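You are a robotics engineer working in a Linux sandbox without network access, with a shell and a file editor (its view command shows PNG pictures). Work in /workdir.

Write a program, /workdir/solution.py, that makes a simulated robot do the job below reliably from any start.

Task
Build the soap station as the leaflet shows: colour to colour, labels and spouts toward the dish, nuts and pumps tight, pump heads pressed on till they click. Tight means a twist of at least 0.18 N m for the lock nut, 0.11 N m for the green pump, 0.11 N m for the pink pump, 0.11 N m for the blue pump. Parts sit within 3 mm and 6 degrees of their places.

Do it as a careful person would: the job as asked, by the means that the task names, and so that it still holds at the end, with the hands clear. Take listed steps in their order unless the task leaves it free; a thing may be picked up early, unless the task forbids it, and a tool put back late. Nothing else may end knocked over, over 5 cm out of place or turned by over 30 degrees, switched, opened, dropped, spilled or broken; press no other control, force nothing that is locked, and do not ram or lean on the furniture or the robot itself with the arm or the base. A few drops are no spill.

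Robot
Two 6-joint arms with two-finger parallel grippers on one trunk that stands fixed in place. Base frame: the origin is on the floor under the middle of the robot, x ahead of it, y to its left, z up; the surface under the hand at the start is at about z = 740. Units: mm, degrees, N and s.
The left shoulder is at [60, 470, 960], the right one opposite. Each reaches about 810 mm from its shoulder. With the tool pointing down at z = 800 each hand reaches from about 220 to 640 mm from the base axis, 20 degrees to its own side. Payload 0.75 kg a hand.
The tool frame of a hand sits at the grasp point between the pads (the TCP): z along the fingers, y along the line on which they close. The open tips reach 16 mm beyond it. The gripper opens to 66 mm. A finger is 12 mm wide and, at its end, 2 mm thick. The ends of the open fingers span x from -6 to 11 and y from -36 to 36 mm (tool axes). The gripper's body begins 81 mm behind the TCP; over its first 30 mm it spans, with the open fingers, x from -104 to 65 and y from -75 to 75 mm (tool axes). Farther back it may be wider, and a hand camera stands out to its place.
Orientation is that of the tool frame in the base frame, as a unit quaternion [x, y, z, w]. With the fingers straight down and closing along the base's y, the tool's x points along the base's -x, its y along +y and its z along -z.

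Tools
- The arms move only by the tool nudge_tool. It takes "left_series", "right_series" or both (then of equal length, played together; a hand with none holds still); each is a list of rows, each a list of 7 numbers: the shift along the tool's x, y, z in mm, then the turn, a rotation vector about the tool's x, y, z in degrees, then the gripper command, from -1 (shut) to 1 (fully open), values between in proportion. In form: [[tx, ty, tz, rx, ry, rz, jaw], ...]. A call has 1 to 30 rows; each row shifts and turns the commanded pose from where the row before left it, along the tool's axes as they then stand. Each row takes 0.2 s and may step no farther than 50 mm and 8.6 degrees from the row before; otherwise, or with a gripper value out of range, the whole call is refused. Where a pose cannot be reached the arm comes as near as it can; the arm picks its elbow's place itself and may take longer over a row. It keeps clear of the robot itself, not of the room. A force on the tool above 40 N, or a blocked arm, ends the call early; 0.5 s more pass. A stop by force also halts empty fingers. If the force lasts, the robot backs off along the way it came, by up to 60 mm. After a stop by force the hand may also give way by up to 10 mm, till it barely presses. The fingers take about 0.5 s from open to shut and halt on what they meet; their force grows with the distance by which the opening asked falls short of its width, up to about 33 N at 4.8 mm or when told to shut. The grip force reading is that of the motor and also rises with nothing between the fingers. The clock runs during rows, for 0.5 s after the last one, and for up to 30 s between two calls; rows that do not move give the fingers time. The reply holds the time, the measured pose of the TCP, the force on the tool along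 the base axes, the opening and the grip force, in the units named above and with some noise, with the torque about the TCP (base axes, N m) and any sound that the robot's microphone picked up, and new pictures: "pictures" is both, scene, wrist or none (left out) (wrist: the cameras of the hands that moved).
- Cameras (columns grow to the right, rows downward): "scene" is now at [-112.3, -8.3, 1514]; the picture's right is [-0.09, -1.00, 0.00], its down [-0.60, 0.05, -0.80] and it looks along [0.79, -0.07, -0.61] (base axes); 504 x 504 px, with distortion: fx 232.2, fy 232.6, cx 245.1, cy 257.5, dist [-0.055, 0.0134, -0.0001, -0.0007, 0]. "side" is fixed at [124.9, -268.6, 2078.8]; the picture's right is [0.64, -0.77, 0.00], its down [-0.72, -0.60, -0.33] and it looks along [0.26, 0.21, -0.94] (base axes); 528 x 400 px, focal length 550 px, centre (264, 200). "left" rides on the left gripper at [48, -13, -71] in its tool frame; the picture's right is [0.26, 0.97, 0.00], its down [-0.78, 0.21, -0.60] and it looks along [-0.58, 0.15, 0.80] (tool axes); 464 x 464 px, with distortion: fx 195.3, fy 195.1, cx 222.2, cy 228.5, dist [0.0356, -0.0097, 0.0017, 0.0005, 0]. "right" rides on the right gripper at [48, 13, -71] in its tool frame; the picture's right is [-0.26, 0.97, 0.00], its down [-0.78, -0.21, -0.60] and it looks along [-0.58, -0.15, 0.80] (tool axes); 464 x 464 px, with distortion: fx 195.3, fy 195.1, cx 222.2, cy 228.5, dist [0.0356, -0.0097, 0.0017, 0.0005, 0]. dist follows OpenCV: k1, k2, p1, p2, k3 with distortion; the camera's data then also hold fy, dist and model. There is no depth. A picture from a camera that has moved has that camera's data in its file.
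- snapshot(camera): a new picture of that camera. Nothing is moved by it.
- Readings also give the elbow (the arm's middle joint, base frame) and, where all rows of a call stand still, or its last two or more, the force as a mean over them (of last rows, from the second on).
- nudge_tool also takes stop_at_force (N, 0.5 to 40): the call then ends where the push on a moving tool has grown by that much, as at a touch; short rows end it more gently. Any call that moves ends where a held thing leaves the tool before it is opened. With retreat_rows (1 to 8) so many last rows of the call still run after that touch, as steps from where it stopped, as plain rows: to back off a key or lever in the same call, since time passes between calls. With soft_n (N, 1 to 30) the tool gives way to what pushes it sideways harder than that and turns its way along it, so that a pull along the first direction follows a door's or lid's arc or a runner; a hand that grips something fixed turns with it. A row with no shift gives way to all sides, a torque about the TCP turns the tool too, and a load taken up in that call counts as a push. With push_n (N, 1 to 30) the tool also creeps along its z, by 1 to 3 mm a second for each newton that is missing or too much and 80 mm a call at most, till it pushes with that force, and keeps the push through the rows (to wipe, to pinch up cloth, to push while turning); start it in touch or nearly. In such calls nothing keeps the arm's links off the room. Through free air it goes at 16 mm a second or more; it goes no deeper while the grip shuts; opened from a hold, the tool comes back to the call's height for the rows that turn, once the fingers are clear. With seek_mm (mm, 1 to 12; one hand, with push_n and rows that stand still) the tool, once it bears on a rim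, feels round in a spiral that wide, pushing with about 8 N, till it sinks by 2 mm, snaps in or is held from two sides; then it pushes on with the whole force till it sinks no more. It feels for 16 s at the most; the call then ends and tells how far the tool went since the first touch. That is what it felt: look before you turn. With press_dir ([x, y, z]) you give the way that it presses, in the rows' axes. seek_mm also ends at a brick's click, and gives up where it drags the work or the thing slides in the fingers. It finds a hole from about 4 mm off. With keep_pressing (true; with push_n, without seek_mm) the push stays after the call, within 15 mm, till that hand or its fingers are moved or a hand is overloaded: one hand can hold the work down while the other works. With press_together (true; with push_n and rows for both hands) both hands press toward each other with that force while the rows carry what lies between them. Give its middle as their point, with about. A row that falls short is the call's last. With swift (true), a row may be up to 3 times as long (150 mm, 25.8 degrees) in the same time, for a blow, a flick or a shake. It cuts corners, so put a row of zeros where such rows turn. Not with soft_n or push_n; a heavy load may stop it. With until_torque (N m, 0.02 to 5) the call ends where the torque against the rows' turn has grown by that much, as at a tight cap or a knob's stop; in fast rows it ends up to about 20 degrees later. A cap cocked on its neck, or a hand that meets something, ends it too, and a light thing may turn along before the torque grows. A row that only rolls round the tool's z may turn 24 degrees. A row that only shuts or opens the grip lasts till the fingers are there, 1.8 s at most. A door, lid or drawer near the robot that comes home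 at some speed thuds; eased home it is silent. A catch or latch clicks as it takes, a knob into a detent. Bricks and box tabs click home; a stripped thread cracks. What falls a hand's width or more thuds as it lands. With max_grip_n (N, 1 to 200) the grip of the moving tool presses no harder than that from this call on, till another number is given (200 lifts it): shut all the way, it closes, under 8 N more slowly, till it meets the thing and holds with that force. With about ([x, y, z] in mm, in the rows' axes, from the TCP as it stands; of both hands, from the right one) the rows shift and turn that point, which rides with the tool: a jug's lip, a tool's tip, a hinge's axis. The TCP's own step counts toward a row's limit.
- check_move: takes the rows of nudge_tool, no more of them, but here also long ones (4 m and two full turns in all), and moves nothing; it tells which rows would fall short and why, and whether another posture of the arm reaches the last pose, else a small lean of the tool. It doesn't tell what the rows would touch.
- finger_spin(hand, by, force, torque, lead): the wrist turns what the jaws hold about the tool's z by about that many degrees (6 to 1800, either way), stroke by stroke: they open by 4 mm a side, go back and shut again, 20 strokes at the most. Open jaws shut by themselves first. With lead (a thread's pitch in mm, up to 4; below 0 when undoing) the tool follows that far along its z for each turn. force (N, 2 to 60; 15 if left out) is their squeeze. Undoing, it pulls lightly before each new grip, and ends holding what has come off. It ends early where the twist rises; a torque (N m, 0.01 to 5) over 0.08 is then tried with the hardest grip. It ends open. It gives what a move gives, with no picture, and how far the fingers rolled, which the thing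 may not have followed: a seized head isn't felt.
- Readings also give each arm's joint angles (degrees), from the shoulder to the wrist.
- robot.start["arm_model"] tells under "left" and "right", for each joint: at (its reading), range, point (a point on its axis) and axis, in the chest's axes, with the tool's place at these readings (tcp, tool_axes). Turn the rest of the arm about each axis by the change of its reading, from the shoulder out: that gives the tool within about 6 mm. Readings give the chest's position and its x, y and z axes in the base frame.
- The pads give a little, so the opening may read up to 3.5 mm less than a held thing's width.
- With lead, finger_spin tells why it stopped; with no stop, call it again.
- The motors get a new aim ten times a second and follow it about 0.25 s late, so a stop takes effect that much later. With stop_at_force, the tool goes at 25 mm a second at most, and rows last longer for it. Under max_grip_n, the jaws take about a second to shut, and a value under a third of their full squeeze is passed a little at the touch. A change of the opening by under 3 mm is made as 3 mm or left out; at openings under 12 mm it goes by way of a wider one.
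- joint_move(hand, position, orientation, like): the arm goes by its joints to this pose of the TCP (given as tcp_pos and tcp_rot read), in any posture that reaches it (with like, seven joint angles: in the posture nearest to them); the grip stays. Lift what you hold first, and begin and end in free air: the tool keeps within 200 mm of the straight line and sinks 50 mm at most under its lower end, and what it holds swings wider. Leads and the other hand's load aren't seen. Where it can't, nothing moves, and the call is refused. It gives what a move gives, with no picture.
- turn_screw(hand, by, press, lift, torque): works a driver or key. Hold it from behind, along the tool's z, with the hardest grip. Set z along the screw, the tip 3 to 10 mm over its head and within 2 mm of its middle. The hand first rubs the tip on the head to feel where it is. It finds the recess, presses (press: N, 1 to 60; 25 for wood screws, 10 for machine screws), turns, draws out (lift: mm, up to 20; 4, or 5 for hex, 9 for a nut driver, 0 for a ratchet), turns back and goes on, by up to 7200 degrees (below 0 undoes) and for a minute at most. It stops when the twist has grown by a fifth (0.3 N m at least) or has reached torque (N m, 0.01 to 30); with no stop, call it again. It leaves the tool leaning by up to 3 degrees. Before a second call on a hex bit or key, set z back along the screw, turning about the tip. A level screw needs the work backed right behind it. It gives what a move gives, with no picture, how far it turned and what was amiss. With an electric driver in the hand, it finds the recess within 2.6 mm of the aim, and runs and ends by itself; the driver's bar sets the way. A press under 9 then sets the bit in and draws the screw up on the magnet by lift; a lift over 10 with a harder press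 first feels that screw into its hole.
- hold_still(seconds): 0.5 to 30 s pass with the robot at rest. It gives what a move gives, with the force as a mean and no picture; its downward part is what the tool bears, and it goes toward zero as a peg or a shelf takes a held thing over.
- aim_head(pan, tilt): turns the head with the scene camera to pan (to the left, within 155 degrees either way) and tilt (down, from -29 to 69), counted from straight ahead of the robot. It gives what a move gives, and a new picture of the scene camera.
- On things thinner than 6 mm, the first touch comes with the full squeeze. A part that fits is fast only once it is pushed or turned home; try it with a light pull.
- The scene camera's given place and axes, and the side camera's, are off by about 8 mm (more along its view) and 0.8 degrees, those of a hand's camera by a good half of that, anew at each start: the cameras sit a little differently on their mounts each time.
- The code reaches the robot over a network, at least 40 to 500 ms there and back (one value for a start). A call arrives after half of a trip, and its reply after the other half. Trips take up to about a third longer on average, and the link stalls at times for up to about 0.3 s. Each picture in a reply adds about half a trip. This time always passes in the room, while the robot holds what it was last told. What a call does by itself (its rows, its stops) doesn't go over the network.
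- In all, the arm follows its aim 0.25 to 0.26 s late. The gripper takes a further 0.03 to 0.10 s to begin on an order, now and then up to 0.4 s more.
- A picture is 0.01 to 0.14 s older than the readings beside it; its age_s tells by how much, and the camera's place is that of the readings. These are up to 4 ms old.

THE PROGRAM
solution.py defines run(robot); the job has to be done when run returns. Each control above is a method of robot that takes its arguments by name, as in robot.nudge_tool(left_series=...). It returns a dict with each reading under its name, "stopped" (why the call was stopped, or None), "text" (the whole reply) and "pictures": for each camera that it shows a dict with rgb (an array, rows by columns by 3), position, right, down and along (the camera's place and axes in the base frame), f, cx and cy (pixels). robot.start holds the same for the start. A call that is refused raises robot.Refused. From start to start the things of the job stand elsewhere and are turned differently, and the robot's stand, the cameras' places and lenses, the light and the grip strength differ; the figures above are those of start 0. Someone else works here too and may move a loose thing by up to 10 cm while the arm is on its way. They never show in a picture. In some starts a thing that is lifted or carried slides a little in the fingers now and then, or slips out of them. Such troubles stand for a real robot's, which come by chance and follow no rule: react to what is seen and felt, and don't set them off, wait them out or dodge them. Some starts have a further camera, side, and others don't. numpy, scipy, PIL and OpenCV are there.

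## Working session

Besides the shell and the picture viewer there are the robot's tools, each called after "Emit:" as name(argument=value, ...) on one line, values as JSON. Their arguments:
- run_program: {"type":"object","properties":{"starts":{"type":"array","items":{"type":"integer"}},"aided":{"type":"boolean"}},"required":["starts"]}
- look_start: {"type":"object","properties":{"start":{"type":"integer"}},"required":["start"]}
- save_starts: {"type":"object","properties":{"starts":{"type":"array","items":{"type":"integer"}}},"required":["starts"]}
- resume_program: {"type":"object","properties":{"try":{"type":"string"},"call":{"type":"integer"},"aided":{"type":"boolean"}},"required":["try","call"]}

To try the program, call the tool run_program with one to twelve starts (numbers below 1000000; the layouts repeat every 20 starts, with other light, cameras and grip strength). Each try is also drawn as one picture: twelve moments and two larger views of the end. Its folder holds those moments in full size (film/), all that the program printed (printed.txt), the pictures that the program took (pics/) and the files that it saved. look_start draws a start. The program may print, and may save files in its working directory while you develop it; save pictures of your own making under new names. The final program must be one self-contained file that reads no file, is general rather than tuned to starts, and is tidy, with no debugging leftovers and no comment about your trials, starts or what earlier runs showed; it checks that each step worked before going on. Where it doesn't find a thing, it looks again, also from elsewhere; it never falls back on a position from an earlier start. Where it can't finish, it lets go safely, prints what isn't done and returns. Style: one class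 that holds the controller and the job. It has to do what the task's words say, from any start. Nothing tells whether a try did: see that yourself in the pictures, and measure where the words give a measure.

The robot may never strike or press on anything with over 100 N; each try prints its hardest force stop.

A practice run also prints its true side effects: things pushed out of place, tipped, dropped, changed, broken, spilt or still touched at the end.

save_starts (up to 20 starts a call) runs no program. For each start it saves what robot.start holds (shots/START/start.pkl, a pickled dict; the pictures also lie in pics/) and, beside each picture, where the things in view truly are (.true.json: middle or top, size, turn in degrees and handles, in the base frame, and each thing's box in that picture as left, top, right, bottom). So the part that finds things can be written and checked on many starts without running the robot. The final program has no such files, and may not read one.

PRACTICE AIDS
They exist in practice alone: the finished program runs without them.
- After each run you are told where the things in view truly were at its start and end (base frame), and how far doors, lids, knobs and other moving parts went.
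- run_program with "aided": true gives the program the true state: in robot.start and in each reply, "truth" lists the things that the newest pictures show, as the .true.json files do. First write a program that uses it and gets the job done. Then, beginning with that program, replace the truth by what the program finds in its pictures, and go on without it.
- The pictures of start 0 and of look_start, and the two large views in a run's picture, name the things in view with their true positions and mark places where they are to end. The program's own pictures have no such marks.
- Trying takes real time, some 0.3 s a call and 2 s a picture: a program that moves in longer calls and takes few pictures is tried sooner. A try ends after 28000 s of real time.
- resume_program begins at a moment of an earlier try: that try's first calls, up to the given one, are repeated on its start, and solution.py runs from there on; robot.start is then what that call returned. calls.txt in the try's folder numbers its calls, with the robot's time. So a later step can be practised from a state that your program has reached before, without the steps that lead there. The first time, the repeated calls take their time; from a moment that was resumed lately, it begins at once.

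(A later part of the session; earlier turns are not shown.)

View /workdir/v/a.png

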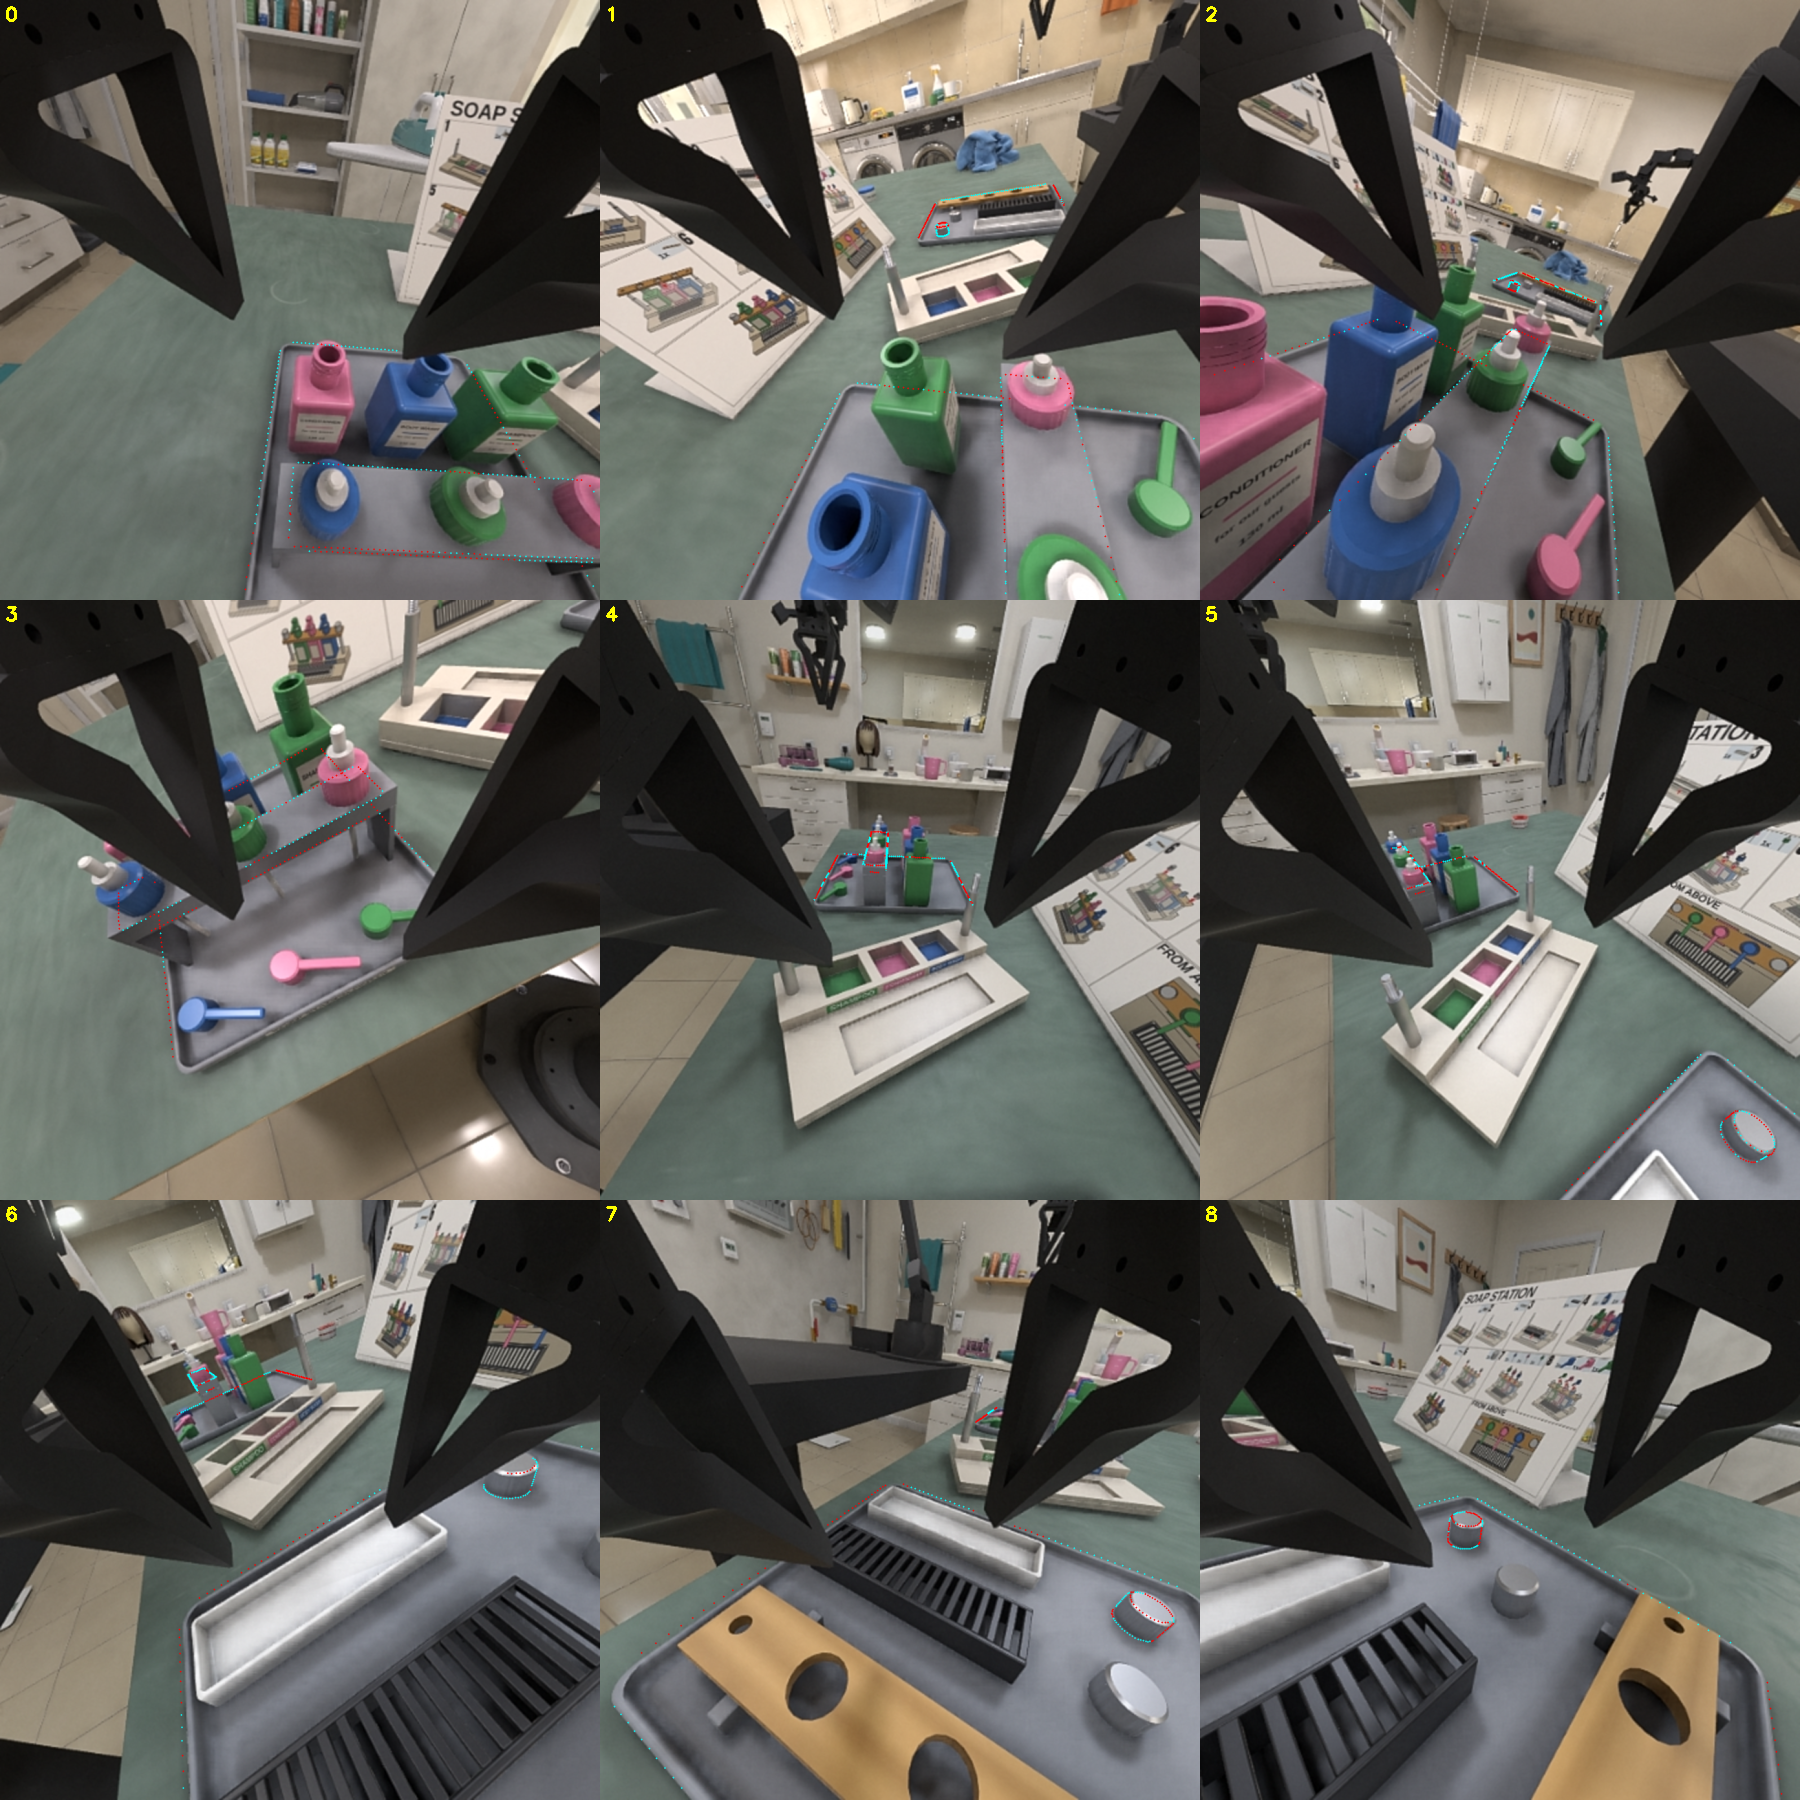

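```bash
cd /workdir && ls && cat src/a_geom.py
```

```text
a1.py
a2.py
a3.py
a4.py
a5.py
build.py
cal.pkl
dev.py
dev_tail.py
fake.py
fits.pkl
kin.py
m1.py
pics
runs
shots
solution.py
src
start0
t1.py
t2.py
t3.py
t4.py
t5.py
t6.py
t7.py
t8.py
tools.py
v
x1.py
import functools
import itertools
from types import SimpleNamespace as Record

import cv2
import numpy as np
from scipy.spatial import ConvexHull
from scipy.spatial.transform import Rotation

# ---------------------------------------------------------------- geometry (mm, degrees)

X, Y, Z = np.eye(3)
ORIGIN = np.zeros(3)
RAD = np.pi / 180
inv = np.linalg.inv
norm = np.linalg.norm


def unit(v):
    v = np.asarray(v, float)
    return v / (norm(v, axis=-1, keepdims=True) + 1e-12)


def wrap(angle, period=360):
    return (angle + period / 2) % period - period / 2


def frame(rotation=np.eye(3), position=(0, 0, 0)):
    pose = np.eye(4)
    pose[:3, :3], pose[:3, 3] = rotation, position
    return pose


def shift(x=0, y=0, z=0):
    return frame(position=(x, y, z))


def turn(axis, angle=1):
    return frame(cv2.Rodrigues(np.asarray(axis, float) * (angle * RAD))[0])


def twist(v):
    """The small motion [shift, rotation vector] as a pose."""
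    return shift(*v[:3]) @ turn(v[3:])


def untwist(pose):
    return np.r_[pose[:3, 3], Rotation.from_matrix(pose[:3, :3]).as_rotvec(degrees=True)]


def upright(x, y, z, yaw=0):
    return shift(x, y, z) @ turn(Z, yaw)


def yaw_of(pose):
    return np.arctan2(pose[1, 0] - pose[0, 1], pose[0, 0] + pose[1, 1]) / RAD


def bearing(v):
    return np.arctan2(v[1], v[0]) / RAD


def heading(angle):
    return np.array([np.cos(angle * RAD), np.sin(angle * RAD), 0])


def angle_between(a, b):
    return np.arccos(np.clip(unit(a) @ unit(b), -1, 1)) / RAD


def place(pose, points):
    return np.asarray(points, float) @ pose[:3, :3].T + pose[:3, 3]


def adjoint(pose):
    """Carries a small motion from a frame's own axes to those that the frame is given in."""
    a = np.zeros((6, 6))
    a[:3, :3] = a[3:, 3:] = pose[:3, :3]
    a[:3, 3:] = np.cross(pose[:3, 3], pose[:3, :3].T).T * RAD
    return a


def spread(sigmas, pose=np.eye(4)):
    """Covariance of small motions with these deviations along and about the axes of pose."""
    a = adjoint(pose) * np.asarray(sigmas, float)
    return a @ a.T


# ---------------------------------------------------------------- the arms' kinematics

UPPER_ARM, FOREARM, HAND = 305.9, 300.0, 199.75
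AXES = (2, 1, 1, 2, 1, 2)


def links(shoulder, q):
    """The frames after each of the six joints, and that of the tool."""
    steps = (turn(Z, q[0]), turn(Y, q[1]), shift(z=UPPER_ARM) @ turn(Y, q[2]),
             shift(z=FOREARM) @ turn(Z, q[3]), turn(Y, q[4]), turn(Z, q[5]), shift(z=HAND))
    return list(itertools.accumulate(steps, np.matmul, initial=shift(*shoulder)))[1:]


def forward(shoulder, q):
    return links(shoulder, q)[-1]


def jacobian(shoulder, q):
    """The small motions of the tool, in the base frame, that a degree of each joint makes."""
    return np.array([adjoint(link)[:, 3 + axis] for link, axis in zip(links(shoulder, q), AXES)]).T


def inverse(shoulder, tool):
    """Joint angles for a tool pose; out of reach, the elbow comes out straight."""
    w = tool[:3, 3] - tool[:3, 2] * HAND - shoulder
    bend = np.arccos(np.clip((w @ w - UPPER_ARM ** 2 - FOREARM ** 2) / (2 * UPPER_ARM * FOREARM), -1, 1))
    lean = (np.arctan2(np.hypot(w[0], w[1]), w[2])
            - np.arctan2(FOREARM * np.sin(bend), UPPER_ARM + FOREARM * np.cos(bend)))
    m = (turn(Z, bearing(w)) @ turn(Y, (lean + bend) / RAD)).T[:3, :3] @ tool[:3, :3]
    return np.array([np.arctan2(w[1], w[0]), lean, bend, np.arctan2(m[1, 2], m[0, 2]),
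                     np.arccos(np.clip(m[2, 2], -1, 1)), np.arctan2(m[2, 1], -m[2, 0])]) / RAD
```

```bash
cd /workdir && cat src/b_vision.py src/c_things.py
```

```text
# ---------------------------------------------------------------- outlines of things
# An outline is a table of samples along a thing's edges. Each has a point, the edge's direction,
# the normals of the two faces that meet there, the radius of the rounding between them, and the
# colour contrast that is expected across it: against the background, and between the two faces.

PLANES = 14
NONE = (0, 0, 0, 0)
BRIGHT = (1 / 75, 1 / 75, 1 / 75, 0)
FAINT = (1 / 40, 1 / 40, 1 / 40, 0)
DARK = (-1 / 50, -1 / 50, -1 / 50, 0)
EITHER = (1 / 50, 1 / 50, 1 / 50, 1)
WOOD = (1 / 25, 0, -1 / 25, 0)
HUE = {'green': (-1 / 22, 1 / 15, -1 / 47, 0), 'pink': (1 / 22, -1 / 22, 0, 0), 'blue': (-1 / 22, 0, 1 / 22, 0)}


def edge(a, b, face, other, outer, crease=NONE, radius=0.0, step=3.0):
    a, b = np.array(a, float), np.array(b, float)
    count = max(1, round(norm(b - a) / step))
    points = a + np.outer((np.arange(count) + 0.5) / count, b - a)
    return np.c_[points, np.tile(np.r_[unit(b - a), face, other, radius, outer, crease], (count, 1))]


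def ring(centre, radius, face, outer, crease=NONE, hole=False, rounding=0.0, step=2.5):
    """The rim of a disc or of a hole in a face that looks up (face 1) or down (face -1)."""
    count = max(12, round(2 * np.pi * radius / step))
    rows = []
    for angle in np.arange(count) * 360 / count:
        out = heading(angle)
        wall = -out if hole else out
        rows.append(np.r_[centre + out * radius - rounding * (wall + face * Z), np.cross(Z, out),
                          face * Z, wall, rounding, outer, crease])
    return np.array(rows)


def rectangle(x, y, z, face, outer, crease=NONE, hole=False, radius=0.0, corner=1.5, step=3.0):
    """The rim of a rectangular face or of a hole in a face; x and y are its extents."""
    s, rows = -1 if hole else 1, []
    for side, i in ((-1, 0), (1, 1)):
        level, across, along = z - face * radius, y[i] - side * s * radius, x[i] - side * s * radius
        rows.append(edge((x[0] + corner, across, level), (x[1] - corner, across, level),
                         face * Z, side * s * Y, outer, crease, radius, step))
        rows.append(edge((along, y[0] + corner, level), (along, y[1] - corner, level),
                         face * Z, side * s * X, outer, crease, radius, step))
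    return np.vstack(rows)


def corners(x, y, z, outer, radius=0.0, step=3.0):
    """The four upright edges of a box."""
    return np.vstack([edge((x[i] - a * radius, y[j] - b * radius, z[0]), (x[i] - a * radius, y[j] - b * radius, z[1]),
                           a * X, b * Y, outer, NONE, radius, step)
                      for (i, a), (j, b) in itertools.product(((0, -1), (1, 1)), repeat=2)])


def barrel(x, y, z, radius, outer, step=2.5):
    """The sides of an upright cylinder."""
    return corners((x - radius, x + radius), (y - radius, y + radius), z, outer, radius, step)


def solid(points):
    """The convex body round these points: its corners, its bounding planes and samples of its skin."""
    hull = ConvexHull(np.array(points, float))
    planes = np.unique(hull.equations.round(3), axis=0)
    skin = []
    for triangle in hull.points[hull.simplices]:
        count = int(np.ptp(triangle, axis=0).max() / 4) + 1
        a, b = np.nonzero(np.tri(count + 1)[::-1])
        skin.append(np.c_[a, b, count - a - b] @ triangle / count)
    skin = np.vstack(skin)
    return Record(corners=hull.points[hull.vertices], planes=np.resize(planes, (PLANES, 4)),
                  skin=skin[np.unique((skin / 3.5).round(), axis=0, return_index=True)[1]])


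def box(x, y, z):
    return solid(list(itertools.product(x, y, z)))


def cylinder(x, y, z, radius):
    return solid([heading(angle) * radius + (x, y, level) for angle in range(0, 360, 30) for level in z])


def shape(edges, solids, **traits):
    corners, skin = (np.vstack([getattr(body, part) for body in solids]) for part in ('corners', 'skin'))
    centre = (corners.min(0) + corners.max(0)) / 2
    return Record(edges=np.vstack(edges), planes=np.array([body.planes for body in solids]), corners=corners,
                  skin=skin, centre=centre, size=norm(corners - centre, axis=1).max(), **traits)


def distances(planes, points):
    """How far each point lies outside the nearest of these solids, at least; below zero inside."""
    return (planes[..., :3] @ points.T + planes[..., 3:]).max(1).min(0)


def hidden(planes, points, eye, grow=-1.2):
    """Which of the points lie behind one of these solids, seen from the eye."""
    start = planes[..., :3] @ points.T + planes[..., 3:] - grow
    fall = start - (planes[..., :3] @ eye + planes[..., 3] - grow)[..., None] + 1e-9
    enter, leave = np.where(fall > 0, start / fall, 0).max(1), np.where(fall < 0, start / fall, 1).min(1)
    return (np.minimum(leave, 1) > np.maximum(enter, 0)).any(0)


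def visible_edges(model, eye):
    """Point, direction, inward direction and contrast of the samples that show from the eye."""
    e = model.edges
    centre, along, face, other, radius = e[:, :3], e[:, 3:6], e[:, 6:9], e[:, 9:12], e[:, 12:13]
    sight = unit(eye - centre)
    first, second = (face * sight).sum(1) > 0, (other * sight).sum(1) > 0
    outer = first != second
    out = unit(np.cross(along, sight))
    out *= np.sign((out * (face + other)).sum(1, keepdims=True))
    points = centre + radius * np.where(outer[:, None], out, unit(face + other))
    inward = np.where(outer[:, None], -out, -other)
    cue = np.where(outer[:, None], e[:, 13:17], e[:, 17:21])
    keep = (first | second) & cue.any(1)
    keep[keep] = ~hidden(model.planes, points[keep], eye)
    return points[keep], along[keep], inward[keep], cue[keep]


# ---------------------------------------------------------------- pictures

GAMMA = 2.2


def make_view(picture):
    fy = picture.get('fy', picture['f'])
    axes = Rotation.from_matrix(np.array([picture['right'], picture['down'], picture['along']]).T).as_matrix()
    rgb = np.asarray(picture['rgb'], np.float32)
    return Record(rgb=rgb, light=cv2.GaussianBlur((rgb / 255) ** GAMMA, (0, 0), 0.6), blurred={},
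                  pose=frame(axes, picture['position']), covered=np.zeros(rgb.shape[:2], np.float32),
                  matrix=np.array([[picture['f'], 0, picture['cx']], [0, fy, picture['cy']], [0, 0, 1]]),
                  dist=np.asarray(picture.get('dist', np.zeros(5)), float), things=[])


def pixels(view, points):
    """Where points, given in the camera's frame, show in the picture."""
    depth = np.maximum(points[..., 2], 1e-3)
    x, y = np.clip(points[..., 0] / depth, -1.6, 1.6), np.clip(points[..., 1] / depth, -1.6, 1.6)
    k1, k2, p1, p2, k3 = view.dist
    r2 = x * x + y * y
    gain = 1 + r2 * (k1 + r2 * (k2 + r2 * k3))
    u = x * gain + 2 * p1 * x * y + p2 * (r2 + 2 * x * x)
    v = y * gain + p1 * (r2 + 2 * y * y) + 2 * p2 * x * y
    return np.stack([u, v], -1) * view.matrix.diagonal()[:2] + view.matrix[:2, 2]


def rays(view, uv):
    flat = cv2.undistortPoints(np.asarray(uv, float).reshape(-1, 1, 2), view.matrix, view.dist).reshape(-1, 2)
    return np.c_[flat, np.ones(len(flat))]


def on_level(view, uv, z):
    """The points at height z that show at these pixels."""
    ray = rays(view, uv) @ view.pose[:3, :3].T
    return view.pose[:3, 3] + ray * (z - view.pose[2, 3]) / np.minimum(ray[:, 2:], -1e-3)


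def lookup(image, uv, outside=None):
    grid = np.asarray(uv, np.float32).reshape(len(uv), -1, 2)
    border = (dict(borderMode=cv2.BORDER_REPLICATE) if outside is None
              else dict(borderMode=cv2.BORDER_CONSTANT, borderValue=(outside,) * 4))
    return cv2.remap(image, grid, None, cv2.INTER_LINEAR, **border).reshape(uv.shape[:-1] + image.shape[2:])


def blurred(view, sigma):
    if sigma not in view.blurred:
        view.blurred[sigma] = cv2.GaussianBlur(view.rgb, (0, 0), sigma)
    return view.blurred[sigma]


def in_sight(view, points, behind=()):
    """Which points (camera frame) are in the picture and clear of the fingers and of other things."""
    uv = pixels(view, points)
    clear = (points[:, 2] > 10) & (lookup(view.covered, uv, 1) < 0.5)
    clear &= (uv > 3).all(1) & (uv < np.array(view.rgb.shape[1::-1]) - 4).all(1)
    for model, pose in behind:
        centre, back = place(pose, model.centre), inv(pose)
        near = clear & (norm(np.cross(unit(points), centre), axis=1) < model.size + 2)
        if near.any():
            clear[near] = ~hidden(model.planes, place(back, points[near] - 3 * unit(points[near])), back[:3, 3], 0.7)
    return clear


def project_edges(view, model, pose, behind):
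    """A model's visible samples in the picture: pixel, inward normal, contrast, and motion per unit twist."""
    points, along, inward, cue = visible_edges(model, inv(pose)[:3, 3])
    if len(points):
        keep = in_sight(view, place(pose, points), behind)
        points, along, inward, cue = points[keep], along[keep], inward[keep], cue[keep]
    if len(points) < 6:
        return None
    uv = pixels(view, place(pose, points))
    slope = np.stack([pixels(view, place(pose, points + 0.1 * axis)) - uv for axis in (X, Y, Z)], -1) / 0.1
    tangent = np.einsum('nij,nj->ni', slope, along)
    normal = unit(tangent[:, ::-1] * (1, -1))
    normal *= np.sign(np.einsum('ni,nij,nj->n', normal, slope, inward))[:, None]
    motion = np.concatenate([slope, np.cross(points[:, None], slope) * RAD], -1)
    return Record(uv=uv, normal=normal, cue=cue, motion=motion, points=points,
                  weight=np.minimum(norm(tangent, axis=1), 1.0))


def contrast(image, uv, normal, cue, gap):
    """The contrast across the edge at uv (samples by trials), in units of a plain edge."""
    step = normal[:, None] * gap
    value = np.einsum('nkc,nc->nk', lookup(image, uv + step) - lookup(image, uv - step), cue[:, :3])
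    return np.where(cue[:, 3:] > 0, np.abs(value), value)


def search_pose(view, model, pose, cov, behind=()):
    """Searches the poses that cov allows for the one whose outline best lies on the picture's edges."""
    rng = np.random.default_rng(0)
    start, root = pose, np.linalg.cholesky(cov + 1e-9 * np.eye(6))
    mean, factor = np.zeros(6), np.eye(6) * 1.2
    for _ in range(7):
        pose = start @ twist(root @ mean)
        seen = project_edges(view, model, pose, behind)
        if seen is None:
            break
        pick = slice(None, None, len(seen.uv) // 130 + 1)
        motion = seen.motion[pick] @ root
        reach = np.sqrt(((motion @ factor) ** 2).sum((1, 2)).mean())
        if reach < 0.8:
            break
        sigma = float(np.clip(round(reach / 5), 1, 4))
        trials = rng.standard_normal((900, 6)) @ factor.T
        trials[0] = 0
        uv = seen.uv[pick, None] + (motion @ trials.T).transpose(0, 2, 1)
        value = contrast(blurred(view, sigma), uv, seen.normal[pick], seen.cue[pick], 1.2 * sigma)
        value = value / (np.abs(value) + 1) * (1 - lookup(view.covered, uv, 1))
        score = np.average(value, 0, seen.weight[pick]) - 0.004 * ((mean + trials) ** 2).sum(1)
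        best = trials[np.argsort(-score)[:25]]
        centre = best[:3].mean(0)
        factor = np.linalg.cholesky(0.6 * (best - centre).T @ (best - centre) / len(best) + 0.05 * factor @ factor.T)
        mean = mean + centre
    return start @ twist(root @ mean)


def find_edges(view, seen, reach):
    """For each sample: how far inward the picture's edge lies (pixels), and how plain it is (0 to 1)."""
    offsets = np.arange(-reach - 1.5, reach + 1.75, 0.5)
    uv = seen.uv[:, None] + offsets[:, None] * seen.normal[:, None]
    side = seen.normal[:, None, ::-1] * (1, -1)
    light = sum(lookup(view.light, uv + k * side) for k in (-1, 0, 1)) / 3
    inner, outer = light[:, 4:], light[:, :-4]
    seeming, linear = (np.einsum('nkc,nc->nk', step, seen.cue[:, :3]) for step in (
        255 * (inner ** (1 / GAMMA) - outer ** (1 / GAMMA)), inner - outer))
    seeming, linear = (np.where(seen.cue[:, 3:] > 0, np.abs(a), a) for a in (seeming, linear))
    before, mid, after, seeming = linear[:, :-2], linear[:, 1:-1], linear[:, 2:], seeming[:, 1:-1]
    peak = (mid >= before) & (mid > after) & (seeming > 0.2) & (lookup(view.covered, uv[:, 3:-3], 1) < 0.5)
    plain = np.where(peak, seeming / (np.abs(seeming) + 1), 0)
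    k = np.argmax(plain * np.exp(-0.5 * (offsets[3:-3] / reach) ** 2), 1)
    before, mid, after, plain = (a[np.arange(len(k)), k] for a in (before, mid, after, plain))
    return offsets[k + 3] + np.clip(0.25 * (after - before) / np.maximum(2 * mid - before - after, 1e-9), -1, 1), plain


def fit_pose(view, model, pose, cov, behind=(), search=True):
    """Fits a model to a picture, from a pose (camera frame) whose covariance is cov (model frame).

    The result tells the pose, its covariance, what the picture alone says of it (info), the share of
    the outline that was found, and how far the pose lies from the one expected (in deviations).
    """
    expected, prior = pose, inv(cov + 1e-8 * np.eye(6))
    if search:
        pose = search_pose(view, model, pose, cov, behind)
    for reach in (4, 3, 2.5, 2):
        seen = project_edges(view, model, pose, behind)
        if seen is None:
            return Record(pose=expected, cov=cov, info=np.zeros((6, 6)), pull=np.zeros(6), share=0.0, count=0, off=0.0)
        offset, plain = find_edges(view, seen, reach)
        slope = np.einsum('ni,nij->nj', seen.normal, seen.motion)
        away, step = untwist(inv(expected) @ pose), np.zeros(6)
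        for _ in range(4):
            miss = offset - slope @ step
            weight = 2 * seen.weight * plain / (1 + (miss / (0.3 * reach)) ** 2) ** 2
            info = (slope.T * weight) @ slope
            step = np.linalg.solve(info + prior, slope.T @ (weight * offset) - prior @ away)
        pose = pose @ twist(step)
    away = untwist(inv(expected) @ pose)
    found = np.minimum(2.5 * plain, 1) * (np.abs(miss) < 1.0)
    return Record(pose=pose, cov=inv(info + prior), info=info, pull=slope.T @ (weight * miss),
                  share=np.average(found, 0, seen.weight), count=(found * seen.weight).sum(),
                  off=np.sqrt(away @ prior @ away))

# ---------------------------------------------------------------- the gripper and the things of the job

TABLE, TRAY_FLOOR = 740.0, 744.0
TIP = 16.0
COLOURS = ('green', 'pink', 'blue')
POCKETS, POSTS, ROW = dict(zip(COLOURS, (-57.0, 0.0, 57.0))), (-106.0, 106.0), 35.0


def finger_model(side):
    """One finger of the shut gripper, in the tool frame."""
    near, far, heel, root = np.array([(9.8, -0.8, 13.7), (-0.5, -0.8, 13.7), (20.75, 21, -39), (-23.85, 5.3, -55)]) * (1, side, 1)
    ridge, spine = near + np.outer((0.05, 0.7), heel - near), far + np.outer((0.04, 0.8), root - far)
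    edges = [edge(*ridge, unit((1, 0, -1)), unit((0.4, 0, 1)), DARK, step=1.5),
             edge(*spine, X, -X - 0.3 * side * Y, DARK, step=1.5),
             edge(near - X, far + X, -Z, Z - side * Y, DARK, step=1.5)]
    cuts = (((-0.5, 9.5), (-0.5, 2), TIP), ((-18.5, 20.5), (4, 21), -39))
    blade = [(x, side * y, z) for xs, ys, z in cuts for x in xs for y in ys]
    return shape(edges, [solid(blade), box((-24, 24), (side * 4, side * 26), (-81, -39))])


def stand_model(zs=97, rt=3.75):
    edges = [rectangle((-119.8, 119.8), (5.15, 64.85), 32, 1, BRIGHT, BRIGHT),
             edge((-119, -64.85, 18), (119, -64.85, 18), Z, -Y, BRIGHT, BRIGHT),
             rectangle((-76.25, 76.25), (-57.1, -10.8), 18, 1, FAINT, FAINT, hole=True)]
    edges += [rectangle((x - 22.95, x + 22.95), (ROW - 22.95, ROW + 22.95), 32, 1, BRIGHT, BRIGHT, hole=True)
              for x in POCKETS.values()]
    solids = [box((-120, 120), (-65, 65), (4, 12)), box((-120, 120), (-65, -57), (4, 18)),
              box((-120, 120), (-11, 5), (4, 18)), box((-120, 120), (5, 12), (4, 32)), box((-120, 120), (58, 65), (4, 32))]
    for x in POSTS:
        s = np.sign(x)
        edges += [edge((s * 119.8, -64, 18), (s * 119.8, 4, 18), Z, s * X, BRIGHT, BRIGHT),
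                  barrel(x, ROW, (36, zs - 2), 6, EITHER), barrel(x, ROW, (zs + 4, 116), rt, EITHER)]
        solids += [box((s * 76.3, s * 120), (-65, 5), (4, 18)), box((s * 80, s * 120), (5, 65), (4, 32)),
                   box((s * 23, s * 34), (5, 65), (4, 32)), cylinder(x, ROW, (32, zs), 6), cylinder(x, ROW, (zs, 119), rt)]
    return shape(edges, solids, period=360)


def dish_model():
    length, width = (-75, 75), (-22, 22)
    return shape([rectangle(length, width, 15.8, 1, BRIGHT, radius=1.2, corner=6),
                  rectangle((-72.6, 72.6), (-19.6, 19.6), 15.8, 1, FAINT, FAINT, hole=True, corner=5),
                  rectangle(length, width, 0, -1, BRIGHT, radius=3.5, corner=6)],
                 [box(length, width, (0, 16))], period=180)


def grid_model():
    length, width = (-71.1, 71.1), (-18, 18)
    rails = [edge((-70, y, 0), (70, y, 0), -Z, np.sign(y) * Y, DARK) for y in width]
    return shape([rectangle(length, width, 20.6, 1, DARK), corners(length, width, (1, 20), DARK), *rails],
                 [box(length, width, (0, 20.6))], period=180)


def bar_model():
    length, width = (-118.9, 118.9), (-18.9, 18.9)
    holes = [(x, 12.1) for x in POCKETS.values()] + [(x, 4.75) for x in POSTS]
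    return shape([rectangle(length, width, 7.9, 1, WOOD, BRIGHT), rectangle(length, width, 0, -1, WOOD)]
                 + [ring(np.array([x, 0, 7.9]), radius, 1, WOOD, BRIGHT, hole=True) for x, radius in holes],
                 [box(length, width, (0, 8))], period=180)


def nut_model():
    return shape([ring(Z * 18.6, 12.3, 1, EITHER, rounding=2, step=1.5), ring(ORIGIN, 12.3, -1, EITHER, step=1.5),
                  ring(Z * 18.6, 10.7, 1, NONE, BRIGHT, step=2), barrel(0, 0, (2, 16), 12.3, EITHER, step=1.5)],
                 [cylinder(0, 0, (0, 18.6), 12.3)], period=0)


def bottle_model(colour, h=83.3, ri=7.5):
    hue, side = HUE[colour], (-21.85, 21.85)
    return shape([corners(side, side, (5, 78), hue, 3.5), rectangle(side, side, h, 1, hue, radius=3.5, corner=5),
                  rectangle(side, side, 0, -1, hue, radius=3.5, corner=5), barrel(0, 0, (92, 110), 11.05, hue),
                  ring(Z * 112.3, 11.05, 1, hue, rounding=1), ring(Z * 112.3, ri, 1, BRIGHT, BRIGHT, hole=True, step=2)],
                 [box((-21.5, 21.5), (-21.5, 21.5), (0, 83)), cylinder(0, 0, (83, 112), 11)], period=90)


def pump_model(colour, h=19, hb=27.7, rt=2):
    hue = HUE[colour]
    return shape([ring(Z * h, 15.05, 1, hue, rounding=1.5, step=1.5), ring(ORIGIN, 15.05, -1, hue, step=1.5),
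                  barrel(0, 0, (1, 16), 15.05, hue, 1.5), barrel(0, 0, (20, 27), 7.5, EITHER, 1.5),
                  ring(Z * hb, 7.5, 1, EITHER), barrel(0, 0, (29, 36), 3.75, EITHER, 1.5),
                  ring(Z * 38.2, 3.75, 1, EITHER, rounding=1), barrel(0, 0, (-68, -2), rt, EITHER, 4)],
                 [cylinder(0, 0, (0, 19), 15), cylinder(0, 0, (19, 28), 7.5), cylinder(0, 0, (28, 38), 3.75),
                  cylinder(0, 0, (-70, 0), 2)], period=0)


def head_model(colour):
    hue, levels = HUE[colour], ((1, 15.6), (-1, 14))
    spout = [edge((s, -52, z), (s, -13, z), face * Z, s * X, hue, radius=2, step=1.5) for s in (-1, 1) for face, z in levels]
    spout += [edge((-2, -52, z), (2, -52, z), face * Z, -Y, hue, radius=2, step=1.5) for face, z in levels]
    return shape([ring(Z * 17.5, 11.4, 1, hue, rounding=1.5, step=1.5), ring(ORIGIN, 11.4, -1, hue, step=1.5),
                  barrel(0, 0, (1, 15), 11.4, hue, 1.5), *spout],
                 [cylinder(0, 0, (0, 17.5), 11.4), box((-3, 3), (-54, -10), (12, 17.5))], period=360)


def tray_model(rack=1, l=134, w=114, h=16, r=2, rx=-36, rw=18, rl=92, rh=78, rt=12):
    edges = [rectangle((-l, l), (-w, w), h, 1, EITHER, radius=r, corner=12, step=5)]
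    solids = [box((s * 129, s * 134), (-114, 114), (0, 16)) for s in (-1, 1)]
    solids += [box((-134, 134), (s * 109, s * 114), (0, 16)) for s in (-1, 1)]
    if rack:
        edges += [rectangle((rx - rw, rx + rw), (-rl, rl), rh, 1, EITHER, EITHER), rectangle((rx - rw, rx + rw), (-rl, rl), rh - rt, -1, EITHER, corner=10)]
        solids += [box((rx - rw, rx + rw), (-rl, rl), (rh - rt, rh))]
        solids += [box((rx - rw, rx + rw), (s * (rl - 8), s * rl), (4, rh - rt)) for s in (-1, 1)]
    return shape(edges, solids, period=360 if rack else 180)


@functools.cache
def model_of(name):
    first, *rest = name.split()
    if first in COLOURS:
        return {'bottle': bottle_model, 'pump': pump_model, 'head': head_model}[rest[0]](first)
    if rest == ['tray']:
        return tray_model(first == 'left')
    return {'stand': stand_model, 'dish': dish_model, 'grid': grid_model, 'bar': bar_model, 'nut': nut_model}[first]()
```

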